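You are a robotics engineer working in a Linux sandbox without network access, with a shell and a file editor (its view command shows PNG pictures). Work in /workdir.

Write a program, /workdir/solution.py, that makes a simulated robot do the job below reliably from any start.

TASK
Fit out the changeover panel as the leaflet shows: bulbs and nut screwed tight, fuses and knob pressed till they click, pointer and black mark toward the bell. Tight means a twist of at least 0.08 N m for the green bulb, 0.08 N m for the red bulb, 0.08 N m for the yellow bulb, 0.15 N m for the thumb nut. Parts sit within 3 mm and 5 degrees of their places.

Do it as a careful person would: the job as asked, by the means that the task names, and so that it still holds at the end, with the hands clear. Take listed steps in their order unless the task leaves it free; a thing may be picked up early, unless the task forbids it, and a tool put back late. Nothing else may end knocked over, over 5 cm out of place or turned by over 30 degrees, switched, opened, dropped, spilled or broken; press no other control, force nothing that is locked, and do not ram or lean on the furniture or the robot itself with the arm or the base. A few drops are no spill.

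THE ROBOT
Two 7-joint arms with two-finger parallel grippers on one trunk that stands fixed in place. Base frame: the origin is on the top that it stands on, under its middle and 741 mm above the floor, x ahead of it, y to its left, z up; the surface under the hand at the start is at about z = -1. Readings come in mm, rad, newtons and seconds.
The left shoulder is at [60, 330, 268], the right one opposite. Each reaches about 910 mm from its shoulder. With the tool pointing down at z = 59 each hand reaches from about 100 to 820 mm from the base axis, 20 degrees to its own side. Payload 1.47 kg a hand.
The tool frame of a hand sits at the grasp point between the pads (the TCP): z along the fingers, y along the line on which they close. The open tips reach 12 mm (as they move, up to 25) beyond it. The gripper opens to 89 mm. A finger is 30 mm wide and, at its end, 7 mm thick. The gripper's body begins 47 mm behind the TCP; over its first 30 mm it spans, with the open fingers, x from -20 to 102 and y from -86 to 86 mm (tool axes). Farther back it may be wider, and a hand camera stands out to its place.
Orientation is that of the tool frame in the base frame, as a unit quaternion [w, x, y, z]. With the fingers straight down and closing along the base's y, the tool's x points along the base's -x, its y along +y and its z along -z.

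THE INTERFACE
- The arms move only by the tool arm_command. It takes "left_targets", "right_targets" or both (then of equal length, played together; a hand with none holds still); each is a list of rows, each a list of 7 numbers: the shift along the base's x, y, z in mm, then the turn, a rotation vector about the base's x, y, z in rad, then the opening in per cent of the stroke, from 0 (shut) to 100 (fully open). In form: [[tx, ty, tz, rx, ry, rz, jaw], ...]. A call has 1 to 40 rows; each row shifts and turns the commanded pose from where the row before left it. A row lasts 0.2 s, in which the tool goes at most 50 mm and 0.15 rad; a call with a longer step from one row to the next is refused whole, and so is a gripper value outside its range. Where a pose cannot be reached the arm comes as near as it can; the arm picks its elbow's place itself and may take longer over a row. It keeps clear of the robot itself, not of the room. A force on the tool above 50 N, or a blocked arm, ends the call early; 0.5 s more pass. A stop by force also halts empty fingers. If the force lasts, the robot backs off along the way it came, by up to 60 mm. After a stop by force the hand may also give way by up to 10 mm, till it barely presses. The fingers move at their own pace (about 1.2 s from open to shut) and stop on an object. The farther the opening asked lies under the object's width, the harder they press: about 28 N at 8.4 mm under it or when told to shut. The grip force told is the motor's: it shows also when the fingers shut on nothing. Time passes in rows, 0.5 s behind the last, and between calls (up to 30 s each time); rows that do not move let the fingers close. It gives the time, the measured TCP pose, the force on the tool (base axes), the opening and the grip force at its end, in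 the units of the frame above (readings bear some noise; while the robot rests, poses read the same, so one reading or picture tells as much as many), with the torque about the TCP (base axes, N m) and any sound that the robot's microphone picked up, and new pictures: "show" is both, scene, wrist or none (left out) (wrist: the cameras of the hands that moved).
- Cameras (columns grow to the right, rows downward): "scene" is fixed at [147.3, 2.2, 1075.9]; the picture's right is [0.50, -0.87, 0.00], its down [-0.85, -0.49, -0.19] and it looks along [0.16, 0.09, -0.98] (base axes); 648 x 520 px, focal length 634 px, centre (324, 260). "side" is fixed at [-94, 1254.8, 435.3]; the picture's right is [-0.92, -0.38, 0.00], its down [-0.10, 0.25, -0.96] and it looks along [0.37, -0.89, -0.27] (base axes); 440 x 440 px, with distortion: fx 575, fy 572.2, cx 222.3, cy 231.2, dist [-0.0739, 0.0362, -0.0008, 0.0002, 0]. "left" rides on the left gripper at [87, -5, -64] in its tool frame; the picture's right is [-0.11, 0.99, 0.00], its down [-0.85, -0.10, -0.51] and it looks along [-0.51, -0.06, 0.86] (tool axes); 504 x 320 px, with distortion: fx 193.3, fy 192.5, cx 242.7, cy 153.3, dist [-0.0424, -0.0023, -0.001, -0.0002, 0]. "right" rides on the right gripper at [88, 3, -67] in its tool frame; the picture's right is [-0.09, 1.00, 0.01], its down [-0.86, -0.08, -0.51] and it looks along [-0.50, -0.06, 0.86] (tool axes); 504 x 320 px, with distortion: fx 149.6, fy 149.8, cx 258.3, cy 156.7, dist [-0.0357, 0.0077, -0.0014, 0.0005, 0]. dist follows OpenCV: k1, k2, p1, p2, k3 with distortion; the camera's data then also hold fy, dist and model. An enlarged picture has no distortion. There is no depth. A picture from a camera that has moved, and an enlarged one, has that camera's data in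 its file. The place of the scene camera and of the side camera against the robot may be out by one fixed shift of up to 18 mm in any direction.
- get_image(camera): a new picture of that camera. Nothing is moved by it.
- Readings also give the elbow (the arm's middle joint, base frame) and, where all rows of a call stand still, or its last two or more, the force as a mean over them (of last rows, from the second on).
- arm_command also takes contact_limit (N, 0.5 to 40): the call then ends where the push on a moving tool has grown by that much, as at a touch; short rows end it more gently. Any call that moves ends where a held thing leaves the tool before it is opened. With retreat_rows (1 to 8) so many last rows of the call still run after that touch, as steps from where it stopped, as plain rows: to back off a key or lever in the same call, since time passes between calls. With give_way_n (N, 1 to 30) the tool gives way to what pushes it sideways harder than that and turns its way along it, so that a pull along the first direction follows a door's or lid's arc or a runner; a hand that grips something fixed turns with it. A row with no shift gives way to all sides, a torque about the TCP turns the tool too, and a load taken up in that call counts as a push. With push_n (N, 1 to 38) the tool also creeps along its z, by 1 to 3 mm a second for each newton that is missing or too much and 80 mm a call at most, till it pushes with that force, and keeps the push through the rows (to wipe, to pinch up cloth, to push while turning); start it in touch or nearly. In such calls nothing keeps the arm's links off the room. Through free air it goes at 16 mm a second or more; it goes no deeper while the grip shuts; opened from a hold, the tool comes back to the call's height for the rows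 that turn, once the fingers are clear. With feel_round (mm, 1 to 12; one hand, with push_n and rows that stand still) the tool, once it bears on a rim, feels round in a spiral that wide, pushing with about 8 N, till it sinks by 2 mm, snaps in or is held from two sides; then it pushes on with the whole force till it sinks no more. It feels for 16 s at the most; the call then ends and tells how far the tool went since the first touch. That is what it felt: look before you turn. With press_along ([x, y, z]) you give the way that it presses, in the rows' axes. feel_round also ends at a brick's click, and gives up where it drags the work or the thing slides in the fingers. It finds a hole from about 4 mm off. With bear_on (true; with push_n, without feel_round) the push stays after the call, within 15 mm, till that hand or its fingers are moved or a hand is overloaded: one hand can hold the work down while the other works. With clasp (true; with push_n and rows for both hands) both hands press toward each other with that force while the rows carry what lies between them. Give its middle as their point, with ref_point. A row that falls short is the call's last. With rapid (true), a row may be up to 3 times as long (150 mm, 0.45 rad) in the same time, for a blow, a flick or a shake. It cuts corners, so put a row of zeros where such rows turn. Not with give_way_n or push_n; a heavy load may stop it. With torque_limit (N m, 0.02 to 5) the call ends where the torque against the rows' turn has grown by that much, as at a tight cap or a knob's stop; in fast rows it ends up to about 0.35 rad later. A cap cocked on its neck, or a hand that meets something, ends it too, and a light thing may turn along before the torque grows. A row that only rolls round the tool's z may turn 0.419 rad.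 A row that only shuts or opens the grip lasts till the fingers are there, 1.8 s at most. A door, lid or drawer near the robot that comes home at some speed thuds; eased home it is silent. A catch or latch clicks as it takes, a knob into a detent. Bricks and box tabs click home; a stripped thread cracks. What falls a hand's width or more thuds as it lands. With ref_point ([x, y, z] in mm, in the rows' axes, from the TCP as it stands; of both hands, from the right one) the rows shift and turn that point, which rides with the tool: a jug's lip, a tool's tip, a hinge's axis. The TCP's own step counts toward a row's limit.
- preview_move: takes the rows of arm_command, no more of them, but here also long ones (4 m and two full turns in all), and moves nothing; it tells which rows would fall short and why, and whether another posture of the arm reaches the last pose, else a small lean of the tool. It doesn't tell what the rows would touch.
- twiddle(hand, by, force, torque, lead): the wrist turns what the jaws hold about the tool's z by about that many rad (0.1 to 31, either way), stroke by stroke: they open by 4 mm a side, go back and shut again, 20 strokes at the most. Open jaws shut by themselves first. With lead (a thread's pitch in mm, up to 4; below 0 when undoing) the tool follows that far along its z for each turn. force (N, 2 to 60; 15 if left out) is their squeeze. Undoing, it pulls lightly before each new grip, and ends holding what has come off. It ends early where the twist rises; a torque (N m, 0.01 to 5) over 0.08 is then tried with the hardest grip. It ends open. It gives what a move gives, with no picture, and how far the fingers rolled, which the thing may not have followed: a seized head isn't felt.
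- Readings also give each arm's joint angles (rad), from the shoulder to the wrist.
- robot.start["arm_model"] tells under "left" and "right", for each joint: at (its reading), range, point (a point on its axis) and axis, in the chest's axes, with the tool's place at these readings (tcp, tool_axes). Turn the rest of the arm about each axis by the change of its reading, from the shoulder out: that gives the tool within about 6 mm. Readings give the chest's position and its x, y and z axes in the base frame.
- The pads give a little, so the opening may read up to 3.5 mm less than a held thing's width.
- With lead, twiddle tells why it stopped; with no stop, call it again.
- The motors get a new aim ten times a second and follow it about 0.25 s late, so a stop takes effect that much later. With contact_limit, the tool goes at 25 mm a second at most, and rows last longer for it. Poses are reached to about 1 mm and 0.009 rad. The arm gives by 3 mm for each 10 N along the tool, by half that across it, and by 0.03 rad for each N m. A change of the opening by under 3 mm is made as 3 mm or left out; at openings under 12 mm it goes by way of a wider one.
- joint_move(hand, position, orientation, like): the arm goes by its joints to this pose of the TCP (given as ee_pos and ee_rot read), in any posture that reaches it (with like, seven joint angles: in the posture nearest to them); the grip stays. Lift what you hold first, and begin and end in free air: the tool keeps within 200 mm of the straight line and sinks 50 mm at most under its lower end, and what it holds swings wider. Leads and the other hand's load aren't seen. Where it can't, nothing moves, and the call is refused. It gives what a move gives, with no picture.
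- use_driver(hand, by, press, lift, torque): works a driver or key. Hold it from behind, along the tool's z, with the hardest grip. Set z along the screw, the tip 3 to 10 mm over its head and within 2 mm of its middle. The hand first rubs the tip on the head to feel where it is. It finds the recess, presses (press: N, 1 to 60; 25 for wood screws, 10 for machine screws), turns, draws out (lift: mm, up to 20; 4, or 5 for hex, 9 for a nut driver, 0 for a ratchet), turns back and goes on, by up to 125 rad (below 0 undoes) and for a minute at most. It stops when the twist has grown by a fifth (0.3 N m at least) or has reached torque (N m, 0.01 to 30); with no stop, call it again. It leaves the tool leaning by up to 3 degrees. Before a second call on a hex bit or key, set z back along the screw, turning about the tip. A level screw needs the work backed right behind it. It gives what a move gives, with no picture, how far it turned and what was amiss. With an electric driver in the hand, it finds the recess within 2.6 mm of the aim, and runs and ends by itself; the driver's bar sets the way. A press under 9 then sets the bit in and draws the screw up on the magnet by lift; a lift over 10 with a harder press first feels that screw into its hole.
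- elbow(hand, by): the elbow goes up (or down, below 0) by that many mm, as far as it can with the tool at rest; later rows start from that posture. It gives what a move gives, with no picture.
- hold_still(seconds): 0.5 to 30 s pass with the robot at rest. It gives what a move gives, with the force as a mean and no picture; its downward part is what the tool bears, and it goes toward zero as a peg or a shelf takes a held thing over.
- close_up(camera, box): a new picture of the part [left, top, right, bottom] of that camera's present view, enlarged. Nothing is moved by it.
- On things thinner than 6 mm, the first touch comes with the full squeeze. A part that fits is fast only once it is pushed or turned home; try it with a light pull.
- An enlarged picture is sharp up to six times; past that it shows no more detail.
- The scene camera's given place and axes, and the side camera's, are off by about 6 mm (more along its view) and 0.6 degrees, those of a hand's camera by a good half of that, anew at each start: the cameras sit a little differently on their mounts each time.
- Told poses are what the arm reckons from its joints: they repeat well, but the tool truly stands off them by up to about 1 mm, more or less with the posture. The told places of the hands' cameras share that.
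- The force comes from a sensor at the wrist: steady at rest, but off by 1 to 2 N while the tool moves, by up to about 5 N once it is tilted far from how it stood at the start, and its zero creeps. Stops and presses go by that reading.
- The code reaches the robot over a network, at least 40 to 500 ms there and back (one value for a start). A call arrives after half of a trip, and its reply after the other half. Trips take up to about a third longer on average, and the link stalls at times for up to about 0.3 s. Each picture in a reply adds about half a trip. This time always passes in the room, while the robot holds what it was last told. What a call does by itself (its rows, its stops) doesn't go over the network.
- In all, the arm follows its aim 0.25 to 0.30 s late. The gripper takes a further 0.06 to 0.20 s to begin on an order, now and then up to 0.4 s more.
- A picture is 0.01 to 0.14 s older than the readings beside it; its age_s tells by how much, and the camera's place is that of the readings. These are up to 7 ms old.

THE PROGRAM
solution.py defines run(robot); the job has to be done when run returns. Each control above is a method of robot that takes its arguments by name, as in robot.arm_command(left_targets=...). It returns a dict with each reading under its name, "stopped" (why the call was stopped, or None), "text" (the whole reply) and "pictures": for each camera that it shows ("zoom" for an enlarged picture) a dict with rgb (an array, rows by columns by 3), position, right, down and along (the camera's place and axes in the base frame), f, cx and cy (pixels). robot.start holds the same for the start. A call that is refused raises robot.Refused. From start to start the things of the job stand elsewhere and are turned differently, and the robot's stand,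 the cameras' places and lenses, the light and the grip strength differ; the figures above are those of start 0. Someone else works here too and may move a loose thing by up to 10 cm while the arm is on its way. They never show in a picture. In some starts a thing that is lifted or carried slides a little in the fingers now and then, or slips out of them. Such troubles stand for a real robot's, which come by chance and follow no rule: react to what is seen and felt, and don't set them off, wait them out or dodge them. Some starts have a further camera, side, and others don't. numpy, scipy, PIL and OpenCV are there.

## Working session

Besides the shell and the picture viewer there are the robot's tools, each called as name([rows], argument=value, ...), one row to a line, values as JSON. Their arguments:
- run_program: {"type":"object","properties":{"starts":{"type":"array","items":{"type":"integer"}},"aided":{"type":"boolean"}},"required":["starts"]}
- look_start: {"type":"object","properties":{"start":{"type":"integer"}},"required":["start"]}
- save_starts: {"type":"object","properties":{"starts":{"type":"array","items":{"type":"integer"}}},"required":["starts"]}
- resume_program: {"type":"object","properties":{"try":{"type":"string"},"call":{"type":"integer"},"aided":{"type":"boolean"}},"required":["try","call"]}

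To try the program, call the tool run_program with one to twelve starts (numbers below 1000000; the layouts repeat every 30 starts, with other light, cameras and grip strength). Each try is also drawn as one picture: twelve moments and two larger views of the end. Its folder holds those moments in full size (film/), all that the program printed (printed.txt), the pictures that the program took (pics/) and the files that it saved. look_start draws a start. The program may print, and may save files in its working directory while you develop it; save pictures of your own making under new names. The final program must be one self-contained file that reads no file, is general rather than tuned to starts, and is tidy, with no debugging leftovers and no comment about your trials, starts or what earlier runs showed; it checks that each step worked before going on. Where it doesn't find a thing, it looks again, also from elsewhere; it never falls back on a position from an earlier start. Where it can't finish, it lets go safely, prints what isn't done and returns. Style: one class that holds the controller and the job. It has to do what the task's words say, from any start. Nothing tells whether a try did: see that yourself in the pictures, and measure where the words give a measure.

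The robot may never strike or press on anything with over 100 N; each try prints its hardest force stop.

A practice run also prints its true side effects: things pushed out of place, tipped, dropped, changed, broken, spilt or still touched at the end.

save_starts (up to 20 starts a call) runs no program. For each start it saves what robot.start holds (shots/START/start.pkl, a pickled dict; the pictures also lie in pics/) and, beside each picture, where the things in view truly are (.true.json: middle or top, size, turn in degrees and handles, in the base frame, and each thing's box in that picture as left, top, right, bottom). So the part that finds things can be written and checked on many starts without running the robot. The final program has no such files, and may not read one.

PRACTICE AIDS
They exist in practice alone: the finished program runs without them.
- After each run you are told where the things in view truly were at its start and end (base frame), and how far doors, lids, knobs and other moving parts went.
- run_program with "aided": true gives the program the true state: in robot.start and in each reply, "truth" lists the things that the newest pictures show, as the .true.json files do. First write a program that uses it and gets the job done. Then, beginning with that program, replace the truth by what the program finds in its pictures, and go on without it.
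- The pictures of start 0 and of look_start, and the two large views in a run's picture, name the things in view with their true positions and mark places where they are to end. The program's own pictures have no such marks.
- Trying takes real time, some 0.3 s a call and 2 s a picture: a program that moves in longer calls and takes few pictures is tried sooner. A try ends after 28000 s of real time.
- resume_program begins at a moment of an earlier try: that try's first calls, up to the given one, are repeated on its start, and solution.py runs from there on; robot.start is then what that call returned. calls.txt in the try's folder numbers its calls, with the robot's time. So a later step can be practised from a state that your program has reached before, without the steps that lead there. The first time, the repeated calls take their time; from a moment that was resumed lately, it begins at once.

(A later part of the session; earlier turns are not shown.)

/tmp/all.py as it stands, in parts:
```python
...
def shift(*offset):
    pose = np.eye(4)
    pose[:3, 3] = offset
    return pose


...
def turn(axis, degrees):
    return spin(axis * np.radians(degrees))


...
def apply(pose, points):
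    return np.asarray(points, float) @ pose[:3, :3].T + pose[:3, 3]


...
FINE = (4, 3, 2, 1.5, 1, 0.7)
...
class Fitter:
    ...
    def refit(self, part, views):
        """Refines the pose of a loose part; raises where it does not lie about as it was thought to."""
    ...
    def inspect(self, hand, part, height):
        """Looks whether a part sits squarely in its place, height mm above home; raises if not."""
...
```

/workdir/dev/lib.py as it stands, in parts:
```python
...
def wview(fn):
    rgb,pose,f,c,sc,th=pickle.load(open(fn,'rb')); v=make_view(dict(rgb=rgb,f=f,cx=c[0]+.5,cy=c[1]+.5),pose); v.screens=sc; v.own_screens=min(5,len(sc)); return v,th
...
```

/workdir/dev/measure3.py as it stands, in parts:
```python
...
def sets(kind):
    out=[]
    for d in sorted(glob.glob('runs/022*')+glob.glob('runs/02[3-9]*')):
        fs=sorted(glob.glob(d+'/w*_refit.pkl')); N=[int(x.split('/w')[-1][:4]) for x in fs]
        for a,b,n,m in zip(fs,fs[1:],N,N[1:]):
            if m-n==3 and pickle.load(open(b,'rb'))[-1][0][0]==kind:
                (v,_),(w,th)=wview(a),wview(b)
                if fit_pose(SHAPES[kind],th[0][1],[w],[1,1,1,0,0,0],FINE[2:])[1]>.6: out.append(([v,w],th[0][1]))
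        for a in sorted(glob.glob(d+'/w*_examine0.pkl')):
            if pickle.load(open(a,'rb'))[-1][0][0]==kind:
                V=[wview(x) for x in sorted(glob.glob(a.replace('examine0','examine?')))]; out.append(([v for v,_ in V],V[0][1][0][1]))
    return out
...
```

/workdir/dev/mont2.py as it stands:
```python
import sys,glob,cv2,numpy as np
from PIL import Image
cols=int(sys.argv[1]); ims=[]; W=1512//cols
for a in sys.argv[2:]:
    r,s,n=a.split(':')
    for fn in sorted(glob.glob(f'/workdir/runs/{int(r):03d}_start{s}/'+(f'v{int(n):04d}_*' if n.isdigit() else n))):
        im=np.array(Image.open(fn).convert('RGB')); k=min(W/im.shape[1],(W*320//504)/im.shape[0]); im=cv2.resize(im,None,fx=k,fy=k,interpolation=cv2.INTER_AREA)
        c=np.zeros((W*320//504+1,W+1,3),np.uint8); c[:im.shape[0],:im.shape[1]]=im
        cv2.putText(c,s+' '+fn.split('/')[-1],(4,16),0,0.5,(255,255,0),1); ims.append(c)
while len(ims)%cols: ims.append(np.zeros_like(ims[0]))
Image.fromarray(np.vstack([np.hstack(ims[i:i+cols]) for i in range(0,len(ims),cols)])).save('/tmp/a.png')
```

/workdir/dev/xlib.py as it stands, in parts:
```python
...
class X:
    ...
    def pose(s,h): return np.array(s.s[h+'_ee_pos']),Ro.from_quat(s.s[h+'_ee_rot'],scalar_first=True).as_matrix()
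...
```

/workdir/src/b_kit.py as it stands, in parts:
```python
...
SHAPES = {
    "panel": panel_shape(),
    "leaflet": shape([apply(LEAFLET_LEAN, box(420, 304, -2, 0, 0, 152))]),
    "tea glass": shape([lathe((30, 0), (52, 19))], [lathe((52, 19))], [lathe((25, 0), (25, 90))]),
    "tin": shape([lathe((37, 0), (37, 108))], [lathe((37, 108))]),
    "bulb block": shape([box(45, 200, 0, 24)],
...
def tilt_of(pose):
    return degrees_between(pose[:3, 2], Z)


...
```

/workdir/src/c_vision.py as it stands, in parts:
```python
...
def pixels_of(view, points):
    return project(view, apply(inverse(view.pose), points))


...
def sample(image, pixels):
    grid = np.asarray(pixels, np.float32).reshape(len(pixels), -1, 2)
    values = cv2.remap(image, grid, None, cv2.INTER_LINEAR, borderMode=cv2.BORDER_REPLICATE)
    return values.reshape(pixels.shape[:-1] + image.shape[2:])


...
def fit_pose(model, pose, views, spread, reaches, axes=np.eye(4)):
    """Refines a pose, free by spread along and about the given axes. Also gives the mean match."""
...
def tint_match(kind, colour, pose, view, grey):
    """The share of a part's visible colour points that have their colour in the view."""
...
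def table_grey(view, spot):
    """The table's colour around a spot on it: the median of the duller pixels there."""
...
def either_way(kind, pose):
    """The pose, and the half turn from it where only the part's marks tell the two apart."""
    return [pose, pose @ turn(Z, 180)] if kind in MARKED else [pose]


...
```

```bash
cd /workdir && for s in 35 38; do echo == $s; grep -n "located\|examine\|DROP\|SETBACK\|leads\|\] search" runs/039_start$s/log.txt | cut -c1-200 | awk '/DROP (cover|knob)/{f=1} /DROP gong/{f=0} f' | head -70; done
```

```text
== 35
128:[267 c157] DROP cover [241.8 -93.6 126.3]
129:[272 c160] SETBACK cover test drop 
141:[280 c172] leads [[215.0, -175.0, 18.0], [245.0, -320.0, 18.0], [370.0, 500.0, 18.0]] [('cover', None)]
142:[280 c172] examine [ 215.   -175.     17.66]
146:[308 c183] located [(np.float64(0.87), 180), (np.float64(0.87), 180), (np.float64(0.87), 180), (np.float64(0.87), 180), (np.float64(0.87), 180), (np.float64(0.87), 180), (np.float64(0.87), 180), (
147:[308 c183] examined cover 0.87 [ 183.49 -198.02   11.92] 179.88
163:[386 c218] located [(np.float64(0.52), 90), (np.float64(0.52), 90), (np.float64(0.48), 90), (np.float64(0.48), 90), (np.float64(0.48), 90), (np.float64(0.48), 90), (np.float64(0.48), 90), (np.floa
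164:[386 c218] examine [ 215.   -175.     17.66]
169:[424 c231] located [(np.float64(0.11), 118), (np.float64(0.11), 118), (np.float64(0.1), 130), (np.float64(0.1), 130), (np.float64(0.08), 116), (np.float64(0.08), 116), (np.float64(0.06), 117), (np
170:[424 c231] examine [ 245.   -320.     17.66]
175:[462 c244] located [(np.float64(0.24), 137), (np.float64(0.24), 137), (np.float64(0.13), 136), (np.float64(0.12), 136), (np.float64(0.11), 140), (np.float64(0.11), 140), (np.float64(0.11), 137), (
176:[462 c244] examine [370.   500.    17.66]
181:[497 c257] located [(np.float64(0.35), 93), (np.float64(0.35), 93), (np.float64(0.26), 139), (np.float64(0.26), 139), (np.float64(0.25), 128), (np.float64(0.25), 128), (np.float64(0.23), 93), (np.
182:[497 c257] examine [ 470.   -340.     30.66]
187:[542 c270] located [(np.float64(0.49), 90), (np.float64(0.49), 90), (np.float64(0.49), 90), (np.float64(0.49), 90), (np.float64(0.49), 90), (np.float64(0.49), 90), (np.float64(0.49), 90), (np.floa
188:[542 c270] search [ 470.   -360.      7.66] left 0.13 [('cover', None)]
191:[575 c278] search [ 290.   -510.      7.66] right 0.17 [('cover', None)]
194:[595 c287] search [ 380.   -210.      7.66] left 0.13 [('cover', None)]
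197:[612 c296] search [110.     0.     7.66] left 0.25 [('cover', None)]
199:[619 c300] search [ 500.   -510.      7.66] right 0.14 [('cover', None)]
202:[635 c307] search [ 110.   -480.      7.66] right 0.25 [('cover', None)]
204:[645 c312] search [320.   150.     7.66] right 0.14 [('cover', None)]
206:[655 c317] search [110.   480.     7.66] left 0.25 [('cover', None)]
209:[672 c326] search [ 560.   -210.      7.66] left 0.13 [('cover', None)]
211:[682 c331] search [350.   360.     7.66] right 0.13 [('cover', None)]
214:[700 c341] search [ 200.   -240.      7.66] left 0.13 [('cover', None)]
217:[718 c350] search [350.   -30.     7.66] left 0.14 [('cover', None)]
219:[725 c354] SETBACK cover it is nowhere to be seen 
231:[733 c366] leads [[485.0, -355.0, 18.0], [245.0, -320.0, 18.0]] [('cover', None)]
232:[733 c366] examine [ 485.   -355.     17.66]
236:[757 c376] located [(np.float64(0.48), 90), (np.float64(0.48), 90), (np.float64(0.48), 90), (np.float64(0.48), 90), (np.float64(0.4), 90), (np.float64(0.4), 90), (np.float64(0.4), 90), (np.float64
237:[757 c376] examine [ 245.   -320.     17.66]
241:[784 c386] located [(np.float64(0.07), 95), (np.float64(0.07), 95), (np.float64(0.02), 95), (np.float64(0.02), 95), (np.float64(-0.01), 95), (np.float64(-0.01), 95), (np.float64(-0.04), 99), (np.f
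242:[784 c386] examine [ 470.   -340.     30.66]
246:[815 c396] located [(np.float64(0.56), 90), (np.float64(0.56), 90), (np.float64(0.56), 90), (np.float64(0.56), 90), (np.float64(0.56), 90), (np.float64(0.56), 90), (np.float64(0.56), 90), (np.floa
247:[815 c396] search [ 470.   -360.      7.66] left 0.13 [('cover', None)]
250:[848 c403] search [ 290.   -510.      7.66] right 0.17 [('cover', None)]
253:[869 c412] search [ 380.   -210.      7.66] left 0.13 [('cover', None)]
256:[886 c421] search [110.     0.     7.66] left 0.25 [('cover', None)]
258:[893 c425] search [ 500.   -510.      7.66] right 0.14 [('cover', None)]
261:[909 c432] search [ 110.   -480.      7.66] right 0.25 [('cover', None)]
263:[919 c437] search [320.   150.     7.66] right 0.14 [('cover', None)]
265:[928 c442] search [110.   480.     7.66] left 0.25 [('cover', None)]
268:[946 c451] search [ 560.   -210.      7.66] left 0.13 [('cover', None)]
270:[955 c456] search [350.   360.     7.66] right 0.13 [('cover', None)]
273:[972 c465] search [ 200.   -240.      7.66] left 0.13 [('cover', None)]
276:[990 c474] search [350.   -30.     7.66] left 0.14 [('cover', None)]
278:[996 c478] SETBACK cover it is nowhere to be seen 
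290:[1004 c490] leads [[485.0, -355.0, 18.0], [245.0, -320.0, 18.0]] [('cover', None)]
291:[1004 c490] examine [ 485.   -355.     17.66]
295:[1029 c500] located [(np.float64(0.54), 90), (np.float64(0.54), 90), (np.float64(0.54), 90), (np.float64(0.54), 90), (np.float64(0.54), 90), (np.float64(0.53), 90), (np.float64(0.49), 90), (np.flo
296:[1029 c500] examine [ 245.   -320.     17.66]
300:[1059 c510] located [(np.float64(0.09), 133), (np.float64(0.09), 133), (np.float64(0.08), 99), (np.float64(0.08), 99), (np.float64(0.05), 98), (np.float64(0.05), 98), (np.float64(0.05), 96), (np.f
301:[1059 c510] examine [ 470.   -340.     30.66]
305:[1089 c520] located [(np.float64(0.6), 90), (np.float64(0.6), 90), (np.float64(0.6), 90), (np.float64(0.6), 90), (np.float64(0.6), 90), (np.float64(0.55), 90), (np.float64(0.55), 90), (np.float64(
306:[1089 c520] examined cover 0.60 [ 471.08 -340.06   30.  ] 90.08
340:[1202 c578] SETBACK knob it does not lie as it was thought to 
352:[1216 c594] leads [[480.0, -215.0, 18.0], [245.0, -320.0, 18.0], [370.0, 500.0, 18.0]] []
357:[1240 c605] located [(np.float64(0.83), 0), (np.float64(0.83), 0), (np.float64(0.83), 0), (np.float64(0.33), 125), (np.float64(0.31), 61), (np.float64(0.29), 127), (np.float64(0.28), 101), (np.flo
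358:[1240 c605] examined knob 0.83 [ 483.21 -199.44    8.05] 0.31
367:[1280 c621] DROP knob [261.  -69.3 160.9]
368:[1285 c624] SETBACK knob test drop 
379:[1293 c636] leads [[290.0, -65.0, 18.0], [245.0, -320.0, 18.0], [370.0, 500.0, 18.0]] [('knob', None)]
380:[1293 c636] examine [290.   -65.    17.66]
384:[1323 c647] located [(np.float64(0.72), 178), (np.float64(0.72), 178), (np.float64(0.72), 178), (np.float64(0.66), 178), (np.float64(0.66), 178), (np.float64(0.62), 177), (np.float64(0.6), 173), (
385:[1323 c647] examined knob 0.72 [287.27 -65.72  29.9 ] 178.21
401:[1400 c681] located [(np.float64(0.74), 90), (np.float64(0.73), 89), (np.float64(0.73), 90), (np.float64(0.51), 90), (np.float64(0.51), 90), (np.float64(0.51), 90), (np.float64(0.41), 89), (np.flo
402:[1400 c681] examined knob 0.74 [ 448.84 -159.59   13.47] 89.87
== 38
237:[626 c306] DROP cover [ 305.6 -324.6  140.7]
238:[632 c309] SETBACK cover test drop 
251:[638 c320] leads [[505.0, -125.0, 20.0], [470.0, -380.0, 20.0], [430.0, -440.0, 20.0]] []
256:[667 c330] located [(np.float64(0.87), 0), (np.float64(0.87), 0), (np.float64(0.87), 0), (np.float64(0.87), 0), (np.float64(0.87), 0), (np.float64(0.87), 0), (np.float64(0.87), 0), (np.float64(0.6
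257:[667 c330] examined cover 0.87 [ 432.3  -395.32   14.35] 0.47
282:[747 c368] DROP knob [ 402.  -352.4  153.2]
284:[753 c371] SETBACK knob test drop 
295:[760 c383] leads [[345.0, -385.0, 20.0], [505.0, -125.0, 20.0]] [('knob', None)]
296:[760 c383] examine [ 345.   -385.     19.77]
300:[794 c393] located [(np.float64(0.55), 118), (np.float64(0.47), 118), (np.float64(0.37), 117), (np.float64(0.35), 117), (np.float64(0.24), 87), (np.float64(0.24), 87), (np.float64(0.22), 81), (np.
301:[794 c393] examine [ 505.   -125.     19.77]
305:[825 c403] located [(np.float64(0.43), 96), (np.float64(0.41), 63), (np.float64(0.35), 101), (np.float64(0.32), 67), (np.float64(0.29), 110), (np.float64(0.26), 111), (np.float64(0.25), 104), (np.
306:[825 c403] examine [ 305.09 -305.27  155.91]
310:[860 c413] located [(np.float64(0.37), 91), (np.float64(0.35), 89), (np.float64(0.33), 91), (np.float64(0.31), 93), (np.float64(0.29), 92), (np.float64(0.27), 87), (np.float64(0.25), 87), (np.floa
311:[860 c413] search [ 290.   -300.      9.77] left 0.13 [('knob', None)]
314:[906 c423] search [ 200.   -450.      9.77] right 0.21 [('knob', None)]
317:[925 c433] search [110.     0.     9.77] right 0.16 [('knob', None)]
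319:[933 c438] search [170.   450.     9.77] left 0.23 [('knob', None)]
325:[967 c456] located [(np.float64(0.38), 86), (np.float64(0.36), 84), (np.float64(0.32), 85), (np.float64(0.32), 79), (np.float64(0.31), 82), (np.float64(0.3), 80), (np.float64(0.3), 80), (np.float6
326:[967 c456] search [350.   540.     9.77] left 0.15 [('knob', None)]
331:[1001 c470] located [(np.float64(0.37), 89), (np.float64(0.24), 89), (np.float64(0.2), 99), (np.float64(0.2), 79), (np.float64(0.18), 81), (np.float64(0.18), 65), (np.float64(0.18), 89), (np.float
332:[1001 c470] search [ 410.   -390.      9.77] left 0.13 [('knob', None)]
334:[1024 c476] search [ 320.   -120.      9.77] left 0.14 [('knob', None)]
336:[1031 c480] search [320.   180.     9.77] right 0.14 [('knob', None)]
339:[1052 c489] search [  50.   -180.      9.77] left 0.15 [('knob', None)]
342:[1070 c497] search [ 20.   180.     9.77] right 0.15 [('knob', None)]
352:[1240 c517] located [(np.float64(0.55), 87), (np.float64(0.54), 87), (np.float64(0.51), 87), (np.float64(0.49), 86), (np.float64(0.37), 83), (np.float64(0.34), 88), (np.float64(0.33), 96), (np.flo
353:[1240 c517] search [ 470.   -210.      9.77] left 0.13 [('knob', None)]
360:[1302 c542] located [(np.float64(0.23), 101), (np.float64(0.21), 102), (np.float64(0.17), 70), (np.float64(0.14), 70), (np.float64(0.11), 72), (np.float64(0.09), 70), (np.float64(0.07), 62), (np.f
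361:[1302 c542] search [470.    60.     9.77] right 0.14 [('knob', None)]
363:[1330 c547] SETBACK knob it is nowhere to be seen 
374:[1337 c559] leads [[345.0, -385.0, 20.0], [505.0, -125.0, 20.0]] [('knob', None)]
375:[1337 c559] examine [ 345.   -385.     19.77]
379:[1366 c569] located [(np.float64(0.79), 119), (np.float64(0.79), 119), (np.float64(0.58), 119), (np.float64(0.57), 120), (np.float64(0.53), 119), (np.float64(0.46), 119), (np.float64(0.4), 89), (n
380:[1366 c569] examined knob 0.79 [ 352.88 -389.85   10.25] 119.49
395:[1430 c599] located [(np.float64(0.84), 0), (np.float64(0.84), 0), (np.float64(0.84), 0), (np.float64(0.39), 32), (np.float64(0.38), 45), (np.float64(0.31), 76), (np.float64(0.31), 112), (np.float
396:[1430 c599] examined knob 0.84 [ 491.39 -491.52    9.75] 0.15
```

```bash
cd /workdir && python3 dev/mont2.py 3 39:10:333 39:10:357 39:10:360 39:10:364 39:35:218 39:38:393
```

```text
(no output)
```

View /tmp/a.png

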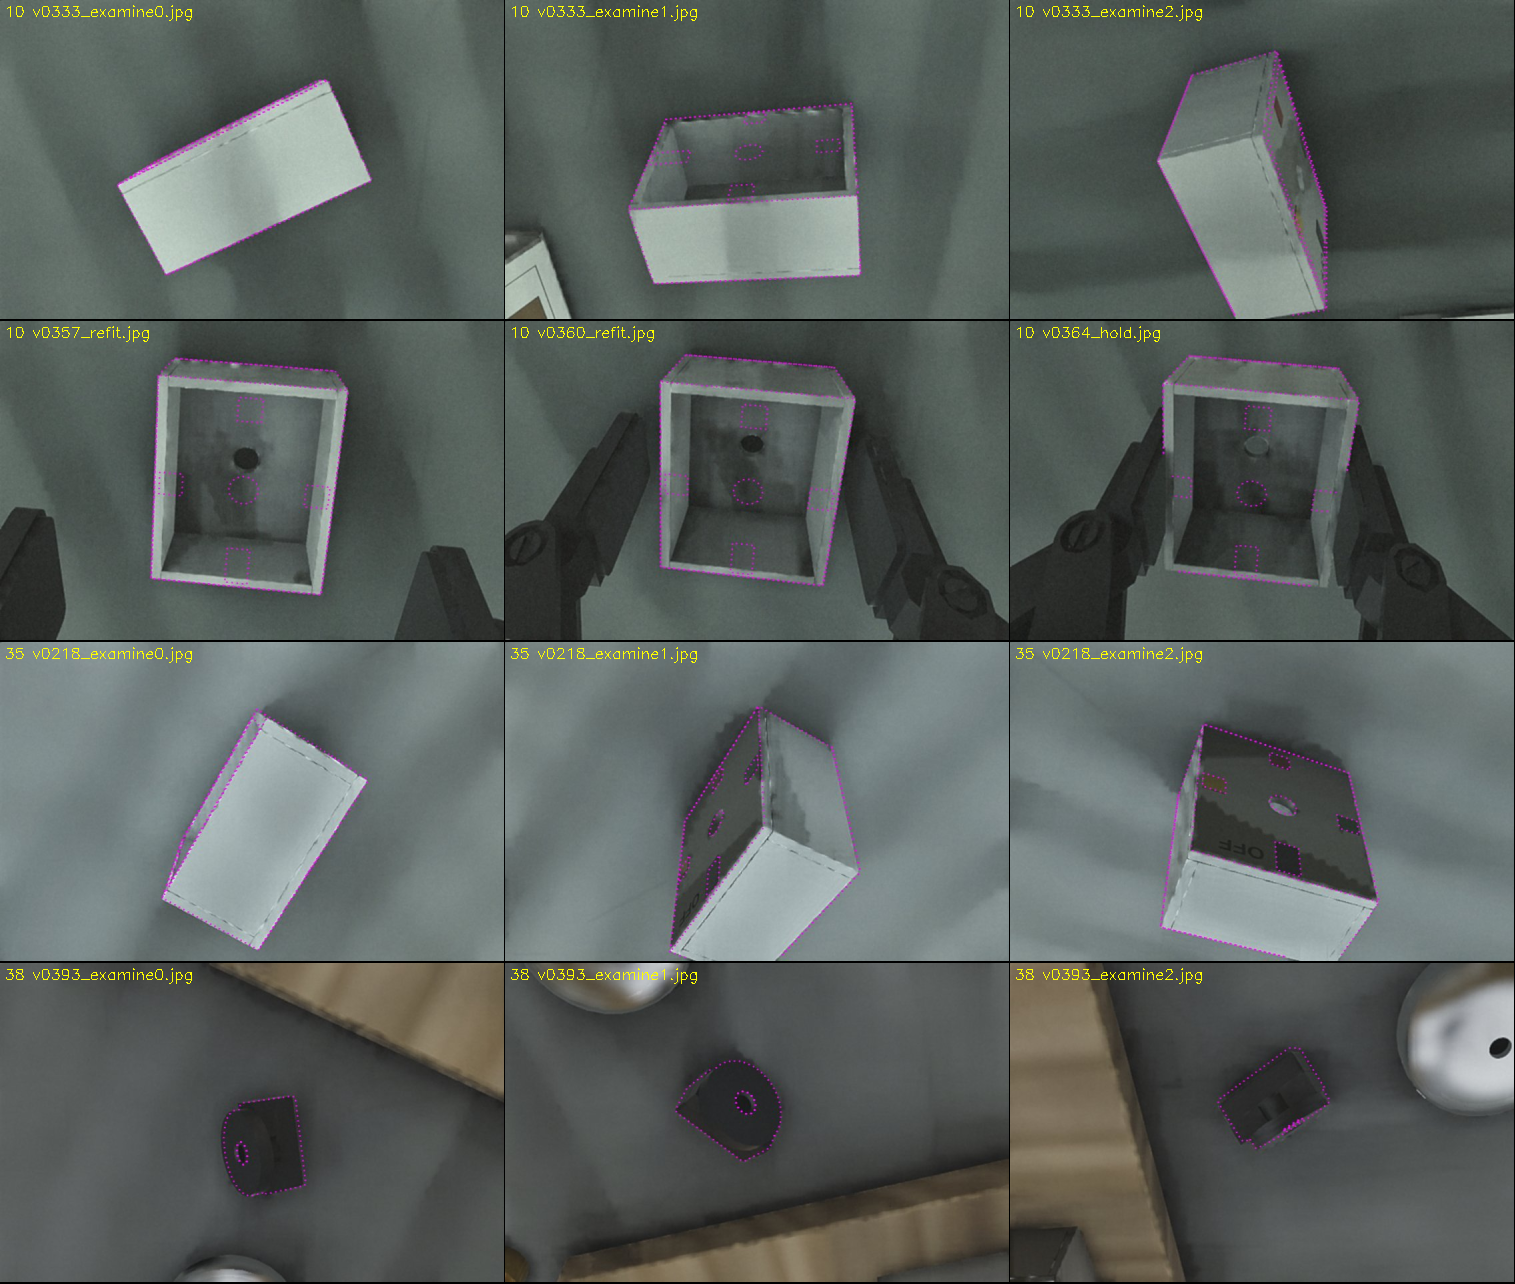

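```bash
cd /workdir && cat > /tmp/t1.py <<'E'
exec(open('/workdir/dev/lib.py').read())
import collections
def flips(pose): return [pose@shift(0,0,30)@turn(a,180) for a in (X,Y)]
rows=[]
for fn in sorted(glob.glob('/workdir/runs/03[3-9]_start*/w*refit.pkl')+glob.glob('/workdir/runs/03[3-9]_start*/w*inspect.pkl')):
    th=pickle.load(open(fn,'rb'))[-1]
    if th[0][0]!='cover': continue
    v,th=wview(fn); pose=th[0][1]; M=SHAPES['cover']
    g=table_grey(v,pose[:3,3]); t=tint_match('cover',None,pose,v,g)
    m=fit_pose(M,pose,[v],[1,1,1,0,0,0],FINE[2:])[1]
    mf=max(fit_pose(M,p,[v],[1,1,1,0,0,0],FINE[2:])[1] for p in flips(pose))
    px=pixels_of(v,apply(pose,np.array([(0,-25,30.2),(-22,0,30.2),(22,0,30.2),(10,-12,30)],float)))
    print(fn.split('/')[-2][:3],fn.split('start')[1],round(tilt_of(pose)),f't{t:.2f} m{m:.2f} mf{mf:.2f}',sample(v.rgb,px).round().astype(int).tolist() if t<1 else '') if t<1 or mf>m-.12 else None
    rows.append(m-mf)
print(len(rows),np.percentile(rows,[10,25,50,75]))
E
python3 /tmp/t1.py
```

```text
035 13/w0198_inspect.pkl 0 t0.67 m0.95 mf0.65 [[81, 49, 49], [47, 84, 63], [131, 119, 65], [114, 116, 123]]
035 15/w0345_refit.pkl 0 t0.67 m0.95 mf0.71 [[122, 84, 85], [72, 127, 88], [156, 144, 87], [137, 146, 143]]
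035 15/w0348_refit.pkl 0 t0.33 m0.93 mf0.72 [[108, 87, 88], [164, 196, 176], [148, 138, 93], [123, 132, 130]]
035 17/w0250_refit.pkl 0 t0.33 m0.81 mf0.77 [[145, 126, 125], [128, 144, 126], [142, 128, 90], [135, 137, 134]]
035 19/w0181_refit.pkl 0 t0.67 m0.84 mf0.69 [[101, 77, 85], [90, 120, 110], [109, 97, 73], [106, 108, 118]]
035 19/w0197_inspect.pkl 0 t0.33 m0.94 mf0.65 [[117, 69, 70], [87, 121, 111], [160, 146, 90], [159, 159, 173]]
035 36/w0198_refit.pkl 0 t0.67 m0.95 mf0.70 [[109, 70, 73], [59, 94, 75], [152, 141, 82], [126, 131, 140]]
035 36/w0201_refit.pkl 0 t0.67 m0.89 mf0.67 [[71, 50, 51], [45, 65, 54], [144, 133, 72], [119, 124, 134]]
035 4/w0233_refit.pkl 0 t0.33 m0.79 mf0.60 [[111, 89, 85], [99, 124, 108], [135, 129, 92], [119, 125, 121]]
035 4/w0249_inspect.pkl 0 t0.33 m0.87 mf0.58 [[101, 73, 69], [72, 113, 85], [159, 152, 83], [141, 149, 146]]
035 5/w0184_refit.pkl 0 t0.33 m0.86 mf0.65 [[80, 41, 45], [31, 41, 36], [52, 48, 41], [70, 78, 80]]
035 5/w0200_inspect.pkl 0 t0.33 m0.96 mf0.66 [[94, 47, 53], [59, 89, 70], [126, 114, 69], [115, 125, 128]]
036 0/w0160_refit.pkl 0 t0.67 m0.92 mf0.69 [[82, 65, 66], [78, 118, 109], [129, 128, 52], [99, 113, 119]]
036 0/w0176_inspect.pkl 0 t0.67 m0.95 mf0.64 [[106, 58, 50], [63, 126, 96], [178, 183, 60], [134, 153, 158]]
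036 1/w0176_refit.pkl 0 t0.67 m0.86 mf0.64 [[94, 57, 65], [51, 72, 54], [164, 137, 80], [116, 121, 121]]
036 18/w0217_refit.pkl 0 t0.33 m0.92 mf0.68 [[75, 44, 48], [54, 71, 60], [151, 125, 63], [111, 112, 118]]
036 2/w0191_refit.pkl 0 t0.67 m0.84 mf0.62 [[59, 32, 35], [32, 40, 32], [74, 60, 40], [77, 76, 80]]
036 2/w0208_inspect.pkl 0 t0.67 m0.95 mf0.65 [[97, 51, 61], [56, 75, 64], [115, 98, 68], [97, 97, 103]]
036 3/w0162_inspect.pkl 0 t0.67 m0.92 mf0.64 [[113, 66, 60], [63, 117, 94], [158, 157, 52], [146, 167, 175]]
036 36/w0358_refit.pkl 0 t0.67 m0.95 mf0.70 [[115, 74, 76], [65, 101, 80], [157, 145, 83], [128, 134, 142]]
036 36/w0361_refit.pkl 0 t0.67 m0.87 mf0.66 [[70, 50, 52], [46, 67, 54], [145, 133, 73], [118, 123, 132]]
036 36/w0377_inspect.pkl 0 t0.67 m0.93 mf0.63 [[133, 70, 70], [65, 108, 86], [142, 130, 87], [160, 167, 178]]
036 48/w0178_refit.pkl 0 t0.33 m0.90 mf0.71 [[107, 71, 64], [147, 170, 165], [173, 164, 117], [141, 145, 152]]
036 6/w0331_inspect.pkl 0 t0.33 m0.96 mf0.66 [[122, 67, 64], [72, 109, 92], [135, 128, 72], [143, 156, 160]]
038 10/w0344_refit.pkl 0 t0.00 m0.92 mf0.73 [[163, 136, 132], [141, 165, 153], [174, 178, 155], [172, 187, 179]]
038 11/w0321_refit.pkl 0 t0.33 m0.76 mf0.61 [[169, 142, 147], [172, 183, 175], [156, 137, 98], [139, 139, 142]]
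038 14/w0409_refit.pkl 0 t0.00 m0.87 mf0.75 [[141, 132, 128], [117, 131, 129], [173, 172, 141], [149, 159, 158]]
038 14/w0449_refit.pkl 0 t0.67 m0.76 mf0.56 [[61, 43, 38], [40, 61, 46], [88, 82, 47], [75, 80, 78]]
038 7/w0381_refit.pkl 0 t0.67 m0.92 mf0.68 [[96, 47, 37], [48, 66, 56], [117, 108, 52], [117, 123, 125]]
038 7/w0384_refit.pkl 0 t0.67 m0.84 mf0.63 [[80, 48, 40], [55, 64, 64], [95, 87, 36], [95, 102, 103]]
039 10/w0270_refit.pkl 0 t0.67 m0.95 mf0.70 [[138, 86, 82], [79, 113, 90], [176, 172, 106], [164, 179, 173]]
039 10/w0273_refit.pkl 0 t0.00 m0.92 mf0.73 [[144, 118, 114], [127, 149, 139], [159, 163, 141], [151, 161, 155]]
039 10/w0309_refit.pkl 163 t1.00 m0.93 mf0.93 
039 10/w0337_refit.pkl 90 t0.00 m0.96 mf0.98 [[61, 71, 66], [61, 68, 66], [73, 80, 78], [79, 88, 83]]
039 10/w0340_refit.pkl 90 t0.00 m0.98 mf0.99 [[112, 121, 119], [80, 88, 85], [113, 122, 119], [121, 132, 129]]
039 10/w0357_refit.pkl 0 t0.00 m0.77 mf0.97 [[89, 99, 97], [115, 129, 122], [110, 121, 115], [68, 73, 71]]
039 10/w0360_refit.pkl 0 t0.00 m0.80 mf0.95 [[76, 82, 82], [105, 116, 112], [101, 113, 108], [57, 61, 59]]
039 10/w0406_refit.pkl 0 t0.00 m0.78 mf0.96 [[89, 99, 97], [91, 103, 101], [54, 58, 54], [77, 82, 80]]
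039 10/w0409_refit.pkl 0 t0.00 m0.73 mf0.88 [[88, 98, 94], [81, 89, 87], [45, 48, 46], [92, 100, 99]]
039 10/w0457_refit.pkl 0 t0.00 m0.73 mf0.88 [[99, 109, 106], [37, 41, 38], [59, 63, 59], [51, 55, 52]]
039 10/w0460_refit.pkl 0 t0.00 m0.73 mf0.85 [[103, 115, 108], [48, 51, 50], [60, 67, 63], [46, 49, 47]]
039 10/w0506_refit.pkl 1 t0.00 m0.75 mf0.93 [[82, 91, 91], [112, 125, 119], [111, 121, 115], [80, 89, 87]]
039 10/w0509_refit.pkl 1 t0.00 m0.78 mf0.94 [[70, 76, 75], [105, 116, 112], [93, 102, 99], [78, 85, 83]]
039 10/w0555_refit.pkl 0 t0.00 m0.79 mf0.96 [[75, 81, 81], [97, 107, 104], [75, 83, 79], [71, 77, 76]]
039 10/w0558_refit.pkl 0 t0.00 m0.78 mf0.92 [[102, 113, 109], [100, 113, 109], [75, 80, 79], [81, 89, 87]]
039 10/w0608_refit.pkl 0 t0.00 m0.01 mf0.01 [[77, 87, 82], [86, 97, 92], [84, 95, 90], [69, 78, 75]]
039 10/w0637_refit.pkl 180 t1.00 m0.87 mf0.87 
039 10/w0666_refit.pkl 90 t0.00 m0.83 mf0.80 [[75, 72, 69], [78, 93, 85], [84, 90, 83], [105, 113, 107]]
039 10/w0669_refit.pkl 90 t0.00 m0.88 mf0.86 [[58, 61, 59], [65, 72, 70], [57, 62, 57], [110, 119, 115]]
039 10/w0711_inspect.pkl 0 t0.33 m0.96 mf0.65 [[103, 64, 60], [61, 96, 68], [144, 132, 66], [140, 148, 140]]
039 11/w0184_refit.pkl 0 t0.33 m0.74 mf0.59 [[165, 139, 142], [158, 170, 163], [151, 134, 98], [137, 138, 141]]
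039 11/w0221_refit.pkl 180 t1.00 m0.79 mf0.78 
039 11/w0249_refit.pkl 90 t0.00 m0.97 mf0.97 [[161, 165, 165], [92, 103, 97], [149, 151, 154], [147, 150, 153]]
039 11/w0252_refit.pkl 90 t1.00 m0.96 mf0.94 
039 11/w0272_refit.pkl 0 t0.67 m0.78 mf0.56 [[120, 87, 93], [51, 81, 59], [121, 100, 56], [116, 117, 120]]
039 31/w0157_refit.pkl 0 t0.67 m0.88 mf0.65 [[97, 55, 44], [66, 86, 73], [111, 105, 39], [115, 126, 117]]
039 31/w0227_refit.pkl 54 t0.33 m0.88 mf0.80 [[102, 92, 80], [75, 90, 79], [154, 155, 99], [140, 153, 146]]
039 31/w0248_refit.pkl 0 t0.00 m0.31 mf0.26 [[117, 129, 116], [158, 173, 157], [116, 127, 114], [121, 133, 119]]
039 33/w0147_refit.pkl 0 t0.67 m0.80 mf0.58 [[101, 61, 67], [48, 71, 53], [151, 121, 46], [112, 117, 118]]
039 35/w0151_refit.pkl 0 t0.33 m0.81 mf0.60 [[116, 94, 93], [82, 114, 103], [136, 135, 71], [120, 131, 131]]
039 35/w0190_refit.pkl 180 t1.00 m0.69 mf0.67 
039 35/w0525_refit.pkl 90 t0.33 m0.85 mf0.63 [[45, 38, 34], [36, 47, 41], [66, 62, 40], [60, 61, 60]]
039 35/w0528_refit.pkl 90 t0.00 m0.86 mf0.67 [[36, 35, 34], [33, 34, 32], [36, 35, 32], [36, 38, 36]]
039 35/w0549_refit.pkl 0 t0.67 m0.87 mf0.65 [[96, 62, 57], [55, 85, 69], [175, 175, 105], [144, 158, 160]]
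039 35/w0566_inspect.pkl 0 t0.67 m0.93 mf0.64 [[122, 64, 55], [56, 90, 72], [132, 130, 82], [156, 170, 170]]
135 [0.   0.19 0.24 0.26]
```

```bash
cd /workdir && cat > /tmp/t2.py <<'E'
exec(open('/workdir/dev/lib.py').read())
def flips(kind,pose): return either_way(kind,pose)+[pose@shift(0,0,30)@turn(a,180) for a in (X,Y)]*(kind=='cover')
out=[]
for fn in sorted(glob.glob('/workdir/runs/03[6-9]_start*/w*examine0.pkl')):
    th=pickle.load(open(fn,'rb'))[-1]; kind,pose=th[0]
    if kind in('bulb',): continue
    V=[wview(f)[0] for f in sorted(glob.glob(fn.replace('examine0','examine?')))]
    r=[]
    for p in flips(kind,pose):
        p,m=fit_pose(SHAPES[kind],p,V,[3,3,3,.1,.1,.1],(2,1.5,1,.7))
        lo=apply(p,SHAPES[kind].points); sp=np.r_[lo.mean(0)[:2],lo[:,2].min()]
        r.append((round(m,2),round(float(np.mean([tint_match(kind,None,p,v,table_grey(v,sp)) for v in V])),2)))
    out.append((kind,r[0][0],fn.split('/')[-2][:3]+' '+fn.split('start')[1][:-13],len(V),round(tilt_of(pose)),r))
for o in sorted(out):
    if o[1]>.36: print(o[0],*o[2:])
E
python3 /tmp/t2.py
```

```text
cover 038 10/w0789 3 19 [(0.39, 1.0), (0.38, 0.67), (0.39, 1.0), (0.39, 1.0)]
cover 039 35/w0257 3 93 [(0.44, 1.0), (0.44, 1.0), (0.42, 0.0), (0.44, 0.0)]
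cover 038 10/w1044 3 27 [(0.47, 1.0), (0.46, 0.67), (0.44, 1.0), (0.44, 1.0)]
cover 038 10/w0530 3 5 [(0.48, 1.0), (0.48, 1.0), (0.42, 1.0), (0.42, 1.0)]
cover 038 10/w0403 3 1 [(0.54, 1.0), (0.53, 1.0), (0.49, 1.0), (0.49, 1.0)]
cover 038 10/w0917 3 125 [(0.54, 1.0), (0.54, 1.0), (0.53, 0.0), (0.52, 0.0)]
cover 038 10/w0661 3 27 [(0.55, 1.0), (0.54, 1.0), (0.52, 1.0), (0.52, 1.0)]
cover 039 35/w0270 3 90 [(0.62, 0.67), (0.62, 0.67), (0.68, 0.33), (0.69, 0.44)]
cover 039 35/w0376 3 90 [(0.62, 0.67), (0.61, 0.67), (0.67, 0.33), (0.67, 0.33)]
cover 038 10/w1171 3 2 [(0.65, 1.0), (0.65, 1.0), (0.6, 1.0), (0.6, 1.0)]
cover 039 35/w0396 3 90 [(0.69, 0.67), (0.69, 0.67), (0.77, 0.33), (0.77, 0.33)]
cover 039 35/w0520 3 90 [(0.69, 0.78), (0.69, 0.67), (0.61, 0.33), (0.61, 0.33)]
cover 039 11/w0244 3 90 [(0.74, 0.89), (0.74, 0.67), (0.67, 0.33), (0.67, 0.33)]
cover 039 35/w0218 3 90 [(0.75, 0.44), (0.73, 0.33), (0.62, 0.67), (0.62, 0.67)]
cover 039 10/w0333 3 90 [(0.76, 0.67), (0.76, 0.67), (0.83, 0.33), (0.84, 0.44)]
cover 039 35/w0500 3 90 [(0.77, 0.44), (0.76, 0.33), (0.67, 0.67), (0.67, 0.67)]
cover 038 10/w0510 3 180 [(0.78, 1.0), (0.78, 1.0), (0.65, 0.0), (0.64, 0.0)]
cover 039 31/w0186 3 154 [(0.78, 1.0), (0.78, 1.0), (0.61, 0.0), (0.61, 0.0)]
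cover 038 14/w0438 3 0 [(0.79, 0.89), (0.75, 0.0), (0.57, 1.0), (0.57, 1.0)]
cover 038 10/w1151 3 179 [(0.8, 1.0), (0.8, 1.0), (0.66, 0.0), (0.66, 0.0)]
cover 039 10/w0630 3 180 [(0.81, 1.0), (0.81, 1.0), (0.66, 0.0), (0.67, 0.0)]
cover 038 10/w1024 3 180 [(0.82, 1.0), (0.82, 1.0), (0.64, 0.0), (0.64, 0.0)]
cover 038 10/w0373 3 179 [(0.83, 1.0), (0.83, 1.0), (0.65, 0.0), (0.65, 0.0)]
cover 038 14/w0402 3 1 [(0.83, 1.0), (0.78, 0.0), (0.6, 1.0), (0.6, 1.0)]
cover 039 11/w0214 3 180 [(0.83, 1.0), (0.83, 1.0), (0.65, 0.0), (0.65, 0.0)]
cover 039 31/w0269 3 23 [(0.84, 1.0), (0.81, 0.0), (0.63, 1.0), (0.63, 1.0)]
cover 038 10/w0758 3 179 [(0.85, 1.0), (0.85, 1.0), (0.66, 0.0), (0.65, 0.0)]
cover 038 11/w0350 3 180 [(0.85, 1.0), (0.85, 1.0), (0.66, 0.0), (0.66, 0.0)]
cover 039 10/w0661 3 90 [(0.85, 0.78), (0.84, 0.67), (0.78, 0.33), (0.78, 0.33)]
cover 038 7/w0373 3 0 [(0.86, 1.0), (0.83, 0.0), (0.65, 1.0), (0.65, 1.0)]
cover 038 11/w0574 3 180 [(0.87, 1.0), (0.87, 1.0), (0.68, 0.0), (0.69, 0.0)]
cover 039 31/w0216 3 55 [(0.87, 0.78), (0.84, 0.0), (0.7, 1.0), (0.7, 1.0)]
cover 039 35/w0183 3 180 [(0.87, 1.0), (0.87, 1.0), (0.69, 0.0), (0.69, 0.0)]
cover 038 10/w0631 3 180 [(0.88, 1.0), (0.88, 1.0), (0.71, 0.0), (0.7, 0.0)]
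cover 038 11/w0686 3 180 [(0.88, 1.0), (0.88, 1.0), (0.71, 0.0), (0.71, 0.0)]
cover 038 10/w0768 3 180 [(0.89, 1.0), (0.89, 1.0), (0.7, 0.0), (0.7, 0.0)]
cover 038 11/w0462 3 180 [(0.89, 1.0), (0.89, 1.0), (0.7, 0.0), (0.7, 0.0)]
cover 038 11/w1022 3 180 [(0.89, 1.0), (0.89, 1.0), (0.7, 0.0), (0.7, 0.0)]
cover 038 10/w0383 3 180 [(0.9, 1.0), (0.9, 1.0), (0.7, 0.0), (0.7, 0.0)]
cover 038 10/w0641 3 180 [(0.9, 1.0), (0.9, 1.0), (0.72, 0.0), (0.72, 0.0)]
cover 038 10/w1014 3 180 [(0.9, 1.0), (0.9, 1.0), (0.7, 0.0), (0.71, 0.0)]
cover 038 11/w0798 3 180 [(0.9, 1.0), (0.9, 1.0), (0.7, 0.0), (0.7, 0.0)]
cover 038 10/w0897 3 180 [(0.91, 1.0), (0.91, 1.0), (0.71, 0.0), (0.71, 0.0)]
cover 038 11/w0910 3 180 [(0.91, 1.0), (0.91, 1.0), (0.71, 0.0), (0.71, 0.0)]
cover 039 38/w0330 3 0 [(0.91, 0.89), (0.87, 0.0), (0.66, 1.0), (0.66, 1.0)]
cover 038 10/w0500 3 180 [(0.92, 1.0), (0.92, 1.0), (0.71, 0.0), (0.72, 0.0)]
cover 038 10/w0887 3 180 [(0.92, 1.0), (0.92, 1.0), (0.72, 0.0), (0.72, 0.0)]
cover 038 10/w1141 3 180 [(0.93, 1.0), (0.93, 1.0), (0.72, 0.0), (0.73, 0.0)]
cover 039 10/w0302 3 164 [(0.93, 1.0), (0.93, 1.0), (0.74, 0.0), (0.74, 0.0)]
fuse 036 36/w0243 3 6 [(0.38, 0.67)]
fuse 036 36/w0156 3 179 [(0.69, 1.0)]
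fuse 036 36/w0186 3 90 [(0.69, 0.83)]
fuse 038 7/w0281 3 101 [(0.71, 0.94)]
fuse 039 38/w0089 3 90 [(0.76, 0.89)]
fuse 036 36/w0102 3 89 [(0.78, 0.83)]
fuse 039 38/w0214 3 72 [(0.79, 0.92)]
fuse 036 12/w0135 3 89 [(0.8, 0.89)]
fuse 039 38/w0163 3 90 [(0.8, 0.89)]
fuse 036 6/w0086 3 90 [(0.81, 0.94)]
fuse 038 11/w0268 3 100 [(0.81, 0.78)]
fuse 039 10/w0235 3 57 [(0.81, 1.0)]
fuse 039 38/w0258 3 90 [(0.81, 0.89)]
fuse 038 10/w0304 3 90 [(0.82, 0.89)]
fuse 036 6/w0279 3 90 [(0.84, 0.94)]
fuse 038 14/w0094 3 89 [(0.85, 0.89)]
fuse 036 12/w0179 3 90 [(0.86, 0.89)]
fuse 038 10/w0090 3 89 [(0.86, 1.0)]
fuse 038 11/w0192 3 90 [(0.86, 0.83)]
fuse 038 7/w0084 3 90 [(0.86, 0.89)]
fuse 039 10/w0090 3 89 [(0.86, 0.94)]
fuse 038 10/w0217 3 110 [(0.87, 0.92)]
fuse 038 11/w0122 3 89 [(0.87, 0.83)]
fuse 039 10/w0163 3 90 [(0.87, 0.89)]
fuse 038 10/w0162 3 90 [(0.88, 1.0)]
fuse 038 11/w0086 3 89 [(0.88, 0.83)]
fuse 038 14/w0252 3 180 [(0.88, 0.56)]
fuse 036 6/w0166 3 101 [(0.89, 0.94)]
fuse 038 14/w0173 3 90 [(0.89, 0.83)]
fuse 038 7/w0154 3 101 [(0.9, 0.83)]
fuse 038 7/w0223 3 180 [(0.9, 0.92)]
fuse 038 14/w0333 3 87 [(0.91, 0.89)]
fuse 038 14/w0289 3 180 [(0.95, 0.39)]
fuse 038 7/w0240 3 180 [(0.95, 0.89)]
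gong 036 12/w0344 3 90 [(0.41, 1.0)]
gong 039 11/w0428 3 45 [(0.67, 1.0)]
gong 039 38/w0662 3 1 [(0.69, 1.0)]
gong 036 12/w0355 3 0 [(0.73, 1.0)]
gong 036 2/w0311 3 1 [(0.73, 1.0)]
gong 038 14/w0647 3 34 [(0.73, 1.0)]
gong 039 35/w0780 3 32 [(0.73, 1.0)]
gong 038 7/w0549 3 43 [(0.8, 1.0)]
gong 039 31/w0443 3 1 [(0.8, 1.0)]
gong 039 33/w0382 3 0 [(0.83, 1.0)]
gong 038 14/w0608 3 0 [(0.85, 1.0)]
gong 039 10/w0957 3 0 [(0.85, 1.0)]
gong 039 10/w0927 3 180 [(0.9, 1.0)]
gong 039 33/w0344 3 180 [(0.91, 1.0)]
gong 036 3/w0237 3 0 [(0.93, 1.0)]
gong 039 10/w0895 3 180 [(0.93, 1.0)]
gong 039 33/w0415 3 0 [(0.94, 1.0)]
gong 039 33/w0295 3 180 [(0.97, 1.0)]
knob 039 38/w0542 3 101 [(0.37, 0.67), (0.34, 0.67)]
knob 039 38/w0470 3 89 [(0.39, 0.83), (0.37, 0.83)]
knob 036 9/w0522 3 88 [(0.4, 0.75), (0.38, 0.58)]
knob 036 9/w0219 3 91 [(0.42, 0.83), (0.42, 0.5)]
knob 039 10/w0773 3 83 [(0.44, 0.83), (0.43, 0.25)]
knob 039 38/w0456 3 86 [(0.45, 0.83), (0.45, 0.5)]
knob 039 38/w0413 3 91 [(0.47, 0.75), (0.45, 0.42)]
knob 036 9/w0231 3 98 [(0.51, 1.0), (0.56, 0.67)]
knob 039 10/w0755 3 1 [(0.54, 1.0), (0.48, 1.0)]
knob 039 38/w0517 2 87 [(0.55, 1.0), (0.58, 1.0)]
knob 039 38/w0393 3 118 [(0.56, 1.0), (0.45, 1.0)]
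knob 037 9/w0366 3 178 [(0.61, 1.0), (0.57, 1.0)]
knob 036 9/w0576 3 176 [(0.62, 1.0), (0.63, 1.0)]
knob 036 9/w0284 3 169 [(0.65, 1.0), (0.69, 1.0)]
knob 036 9/w0320 3 178 [(0.65, 1.0), (0.63, 1.0)]
knob 036 9/w0369 3 177 [(0.66, 1.0), (0.61, 1.0)]
knob 036 9/w0420 3 170 [(0.67, 1.0), (0.64, 1.0)]
knob 037 9/w0307 3 180 [(0.68, 1.0), (0.69, 1.0)]
knob 036 9/w0243 3 1 [(0.69, 1.0), (0.31, 0.0)]
knob 036 9/w0343 3 177 [(0.69, 1.0), (0.66, 1.0)]
knob 036 9/w0397 3 180 [(0.7, 1.0), (0.67, 1.0)]
knob 039 38/w0403 3 96 [(0.7, 1.0), (0.55, 1.0)]
knob 038 14/w0507 3 119 [(0.71, 0.83), (0.59, 0.83)]
knob 036 9/w0553 3 179 [(0.72, 1.0), (0.72, 1.0)]
knob 039 35/w0647 3 178 [(0.72, 1.0), (0.66, 1.0)]
knob 039 35/w0681 3 90 [(0.74, 1.0), (0.61, 0.75)]
knob 039 31/w0336 3 120 [(0.76, 1.0), (0.66, 1.0)]
knob 037 9/w0400 3 0 [(0.77, 1.0), (0.32, 0.0)]
knob 039 33/w0207 3 0 [(0.77, 1.0), (0.32, 0.0)]
knob 039 38/w0569 3 119 [(0.79, 1.0), (0.66, 1.0)]
knob 038 14/w0535 3 1 [(0.8, 1.0), (0.34, 0.0)]
knob 038 7/w0439 3 119 [(0.8, 1.0), (0.67, 1.0)]
knob 039 11/w0324 3 120 [(0.8, 0.83), (0.61, 0.83)]
knob 039 31/w0369 3 0 [(0.8, 1.0), (0.36, 0.0)]
knob 039 10/w0792 3 0 [(0.82, 1.0), (0.33, 0.0)]
knob 039 11/w0354 3 1 [(0.82, 1.0), (0.38, 0.0)]
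knob 039 35/w0605 3 0 [(0.82, 1.0), (0.4, 0.0)]
knob 039 38/w0599 3 0 [(0.84, 1.0), (0.37, 0.0)]
knob 039 10/w0828 3 0 [(0.87, 1.0), (0.39, 0.0)]
knob 038 7/w0468 3 0 [(0.92, 1.0), (0.45, 0.0)]
nut 039 38/w0715 3 1 [(0.69, 1.0)]
nut 039 35/w0902 3 0 [(0.73, 1.0)]
nut 039 35/w0869 3 90 [(0.78, 1.0)]
nut 039 38/w0752 3 1 [(0.78, 1.0)]
nut 039 11/w0499 3 1 [(0.8, 1.0)]
nut 039 10/w1021 3 0 [(0.81, 1.0)]
nut 039 31/w0502 3 1 [(0.82, 1.0)]
nut 038 7/w0651 3 90 [(0.85, 0.75)]
nut 038 14/w0718 3 1 [(0.86, 1.0)]
nut 038 7/w0616 3 90 [(0.86, 1.0)]
nut 038 7/w0681 3 0 [(0.86, 1.0)]
nut 039 35/w0841 3 89 [(0.87, 1.0)]
```

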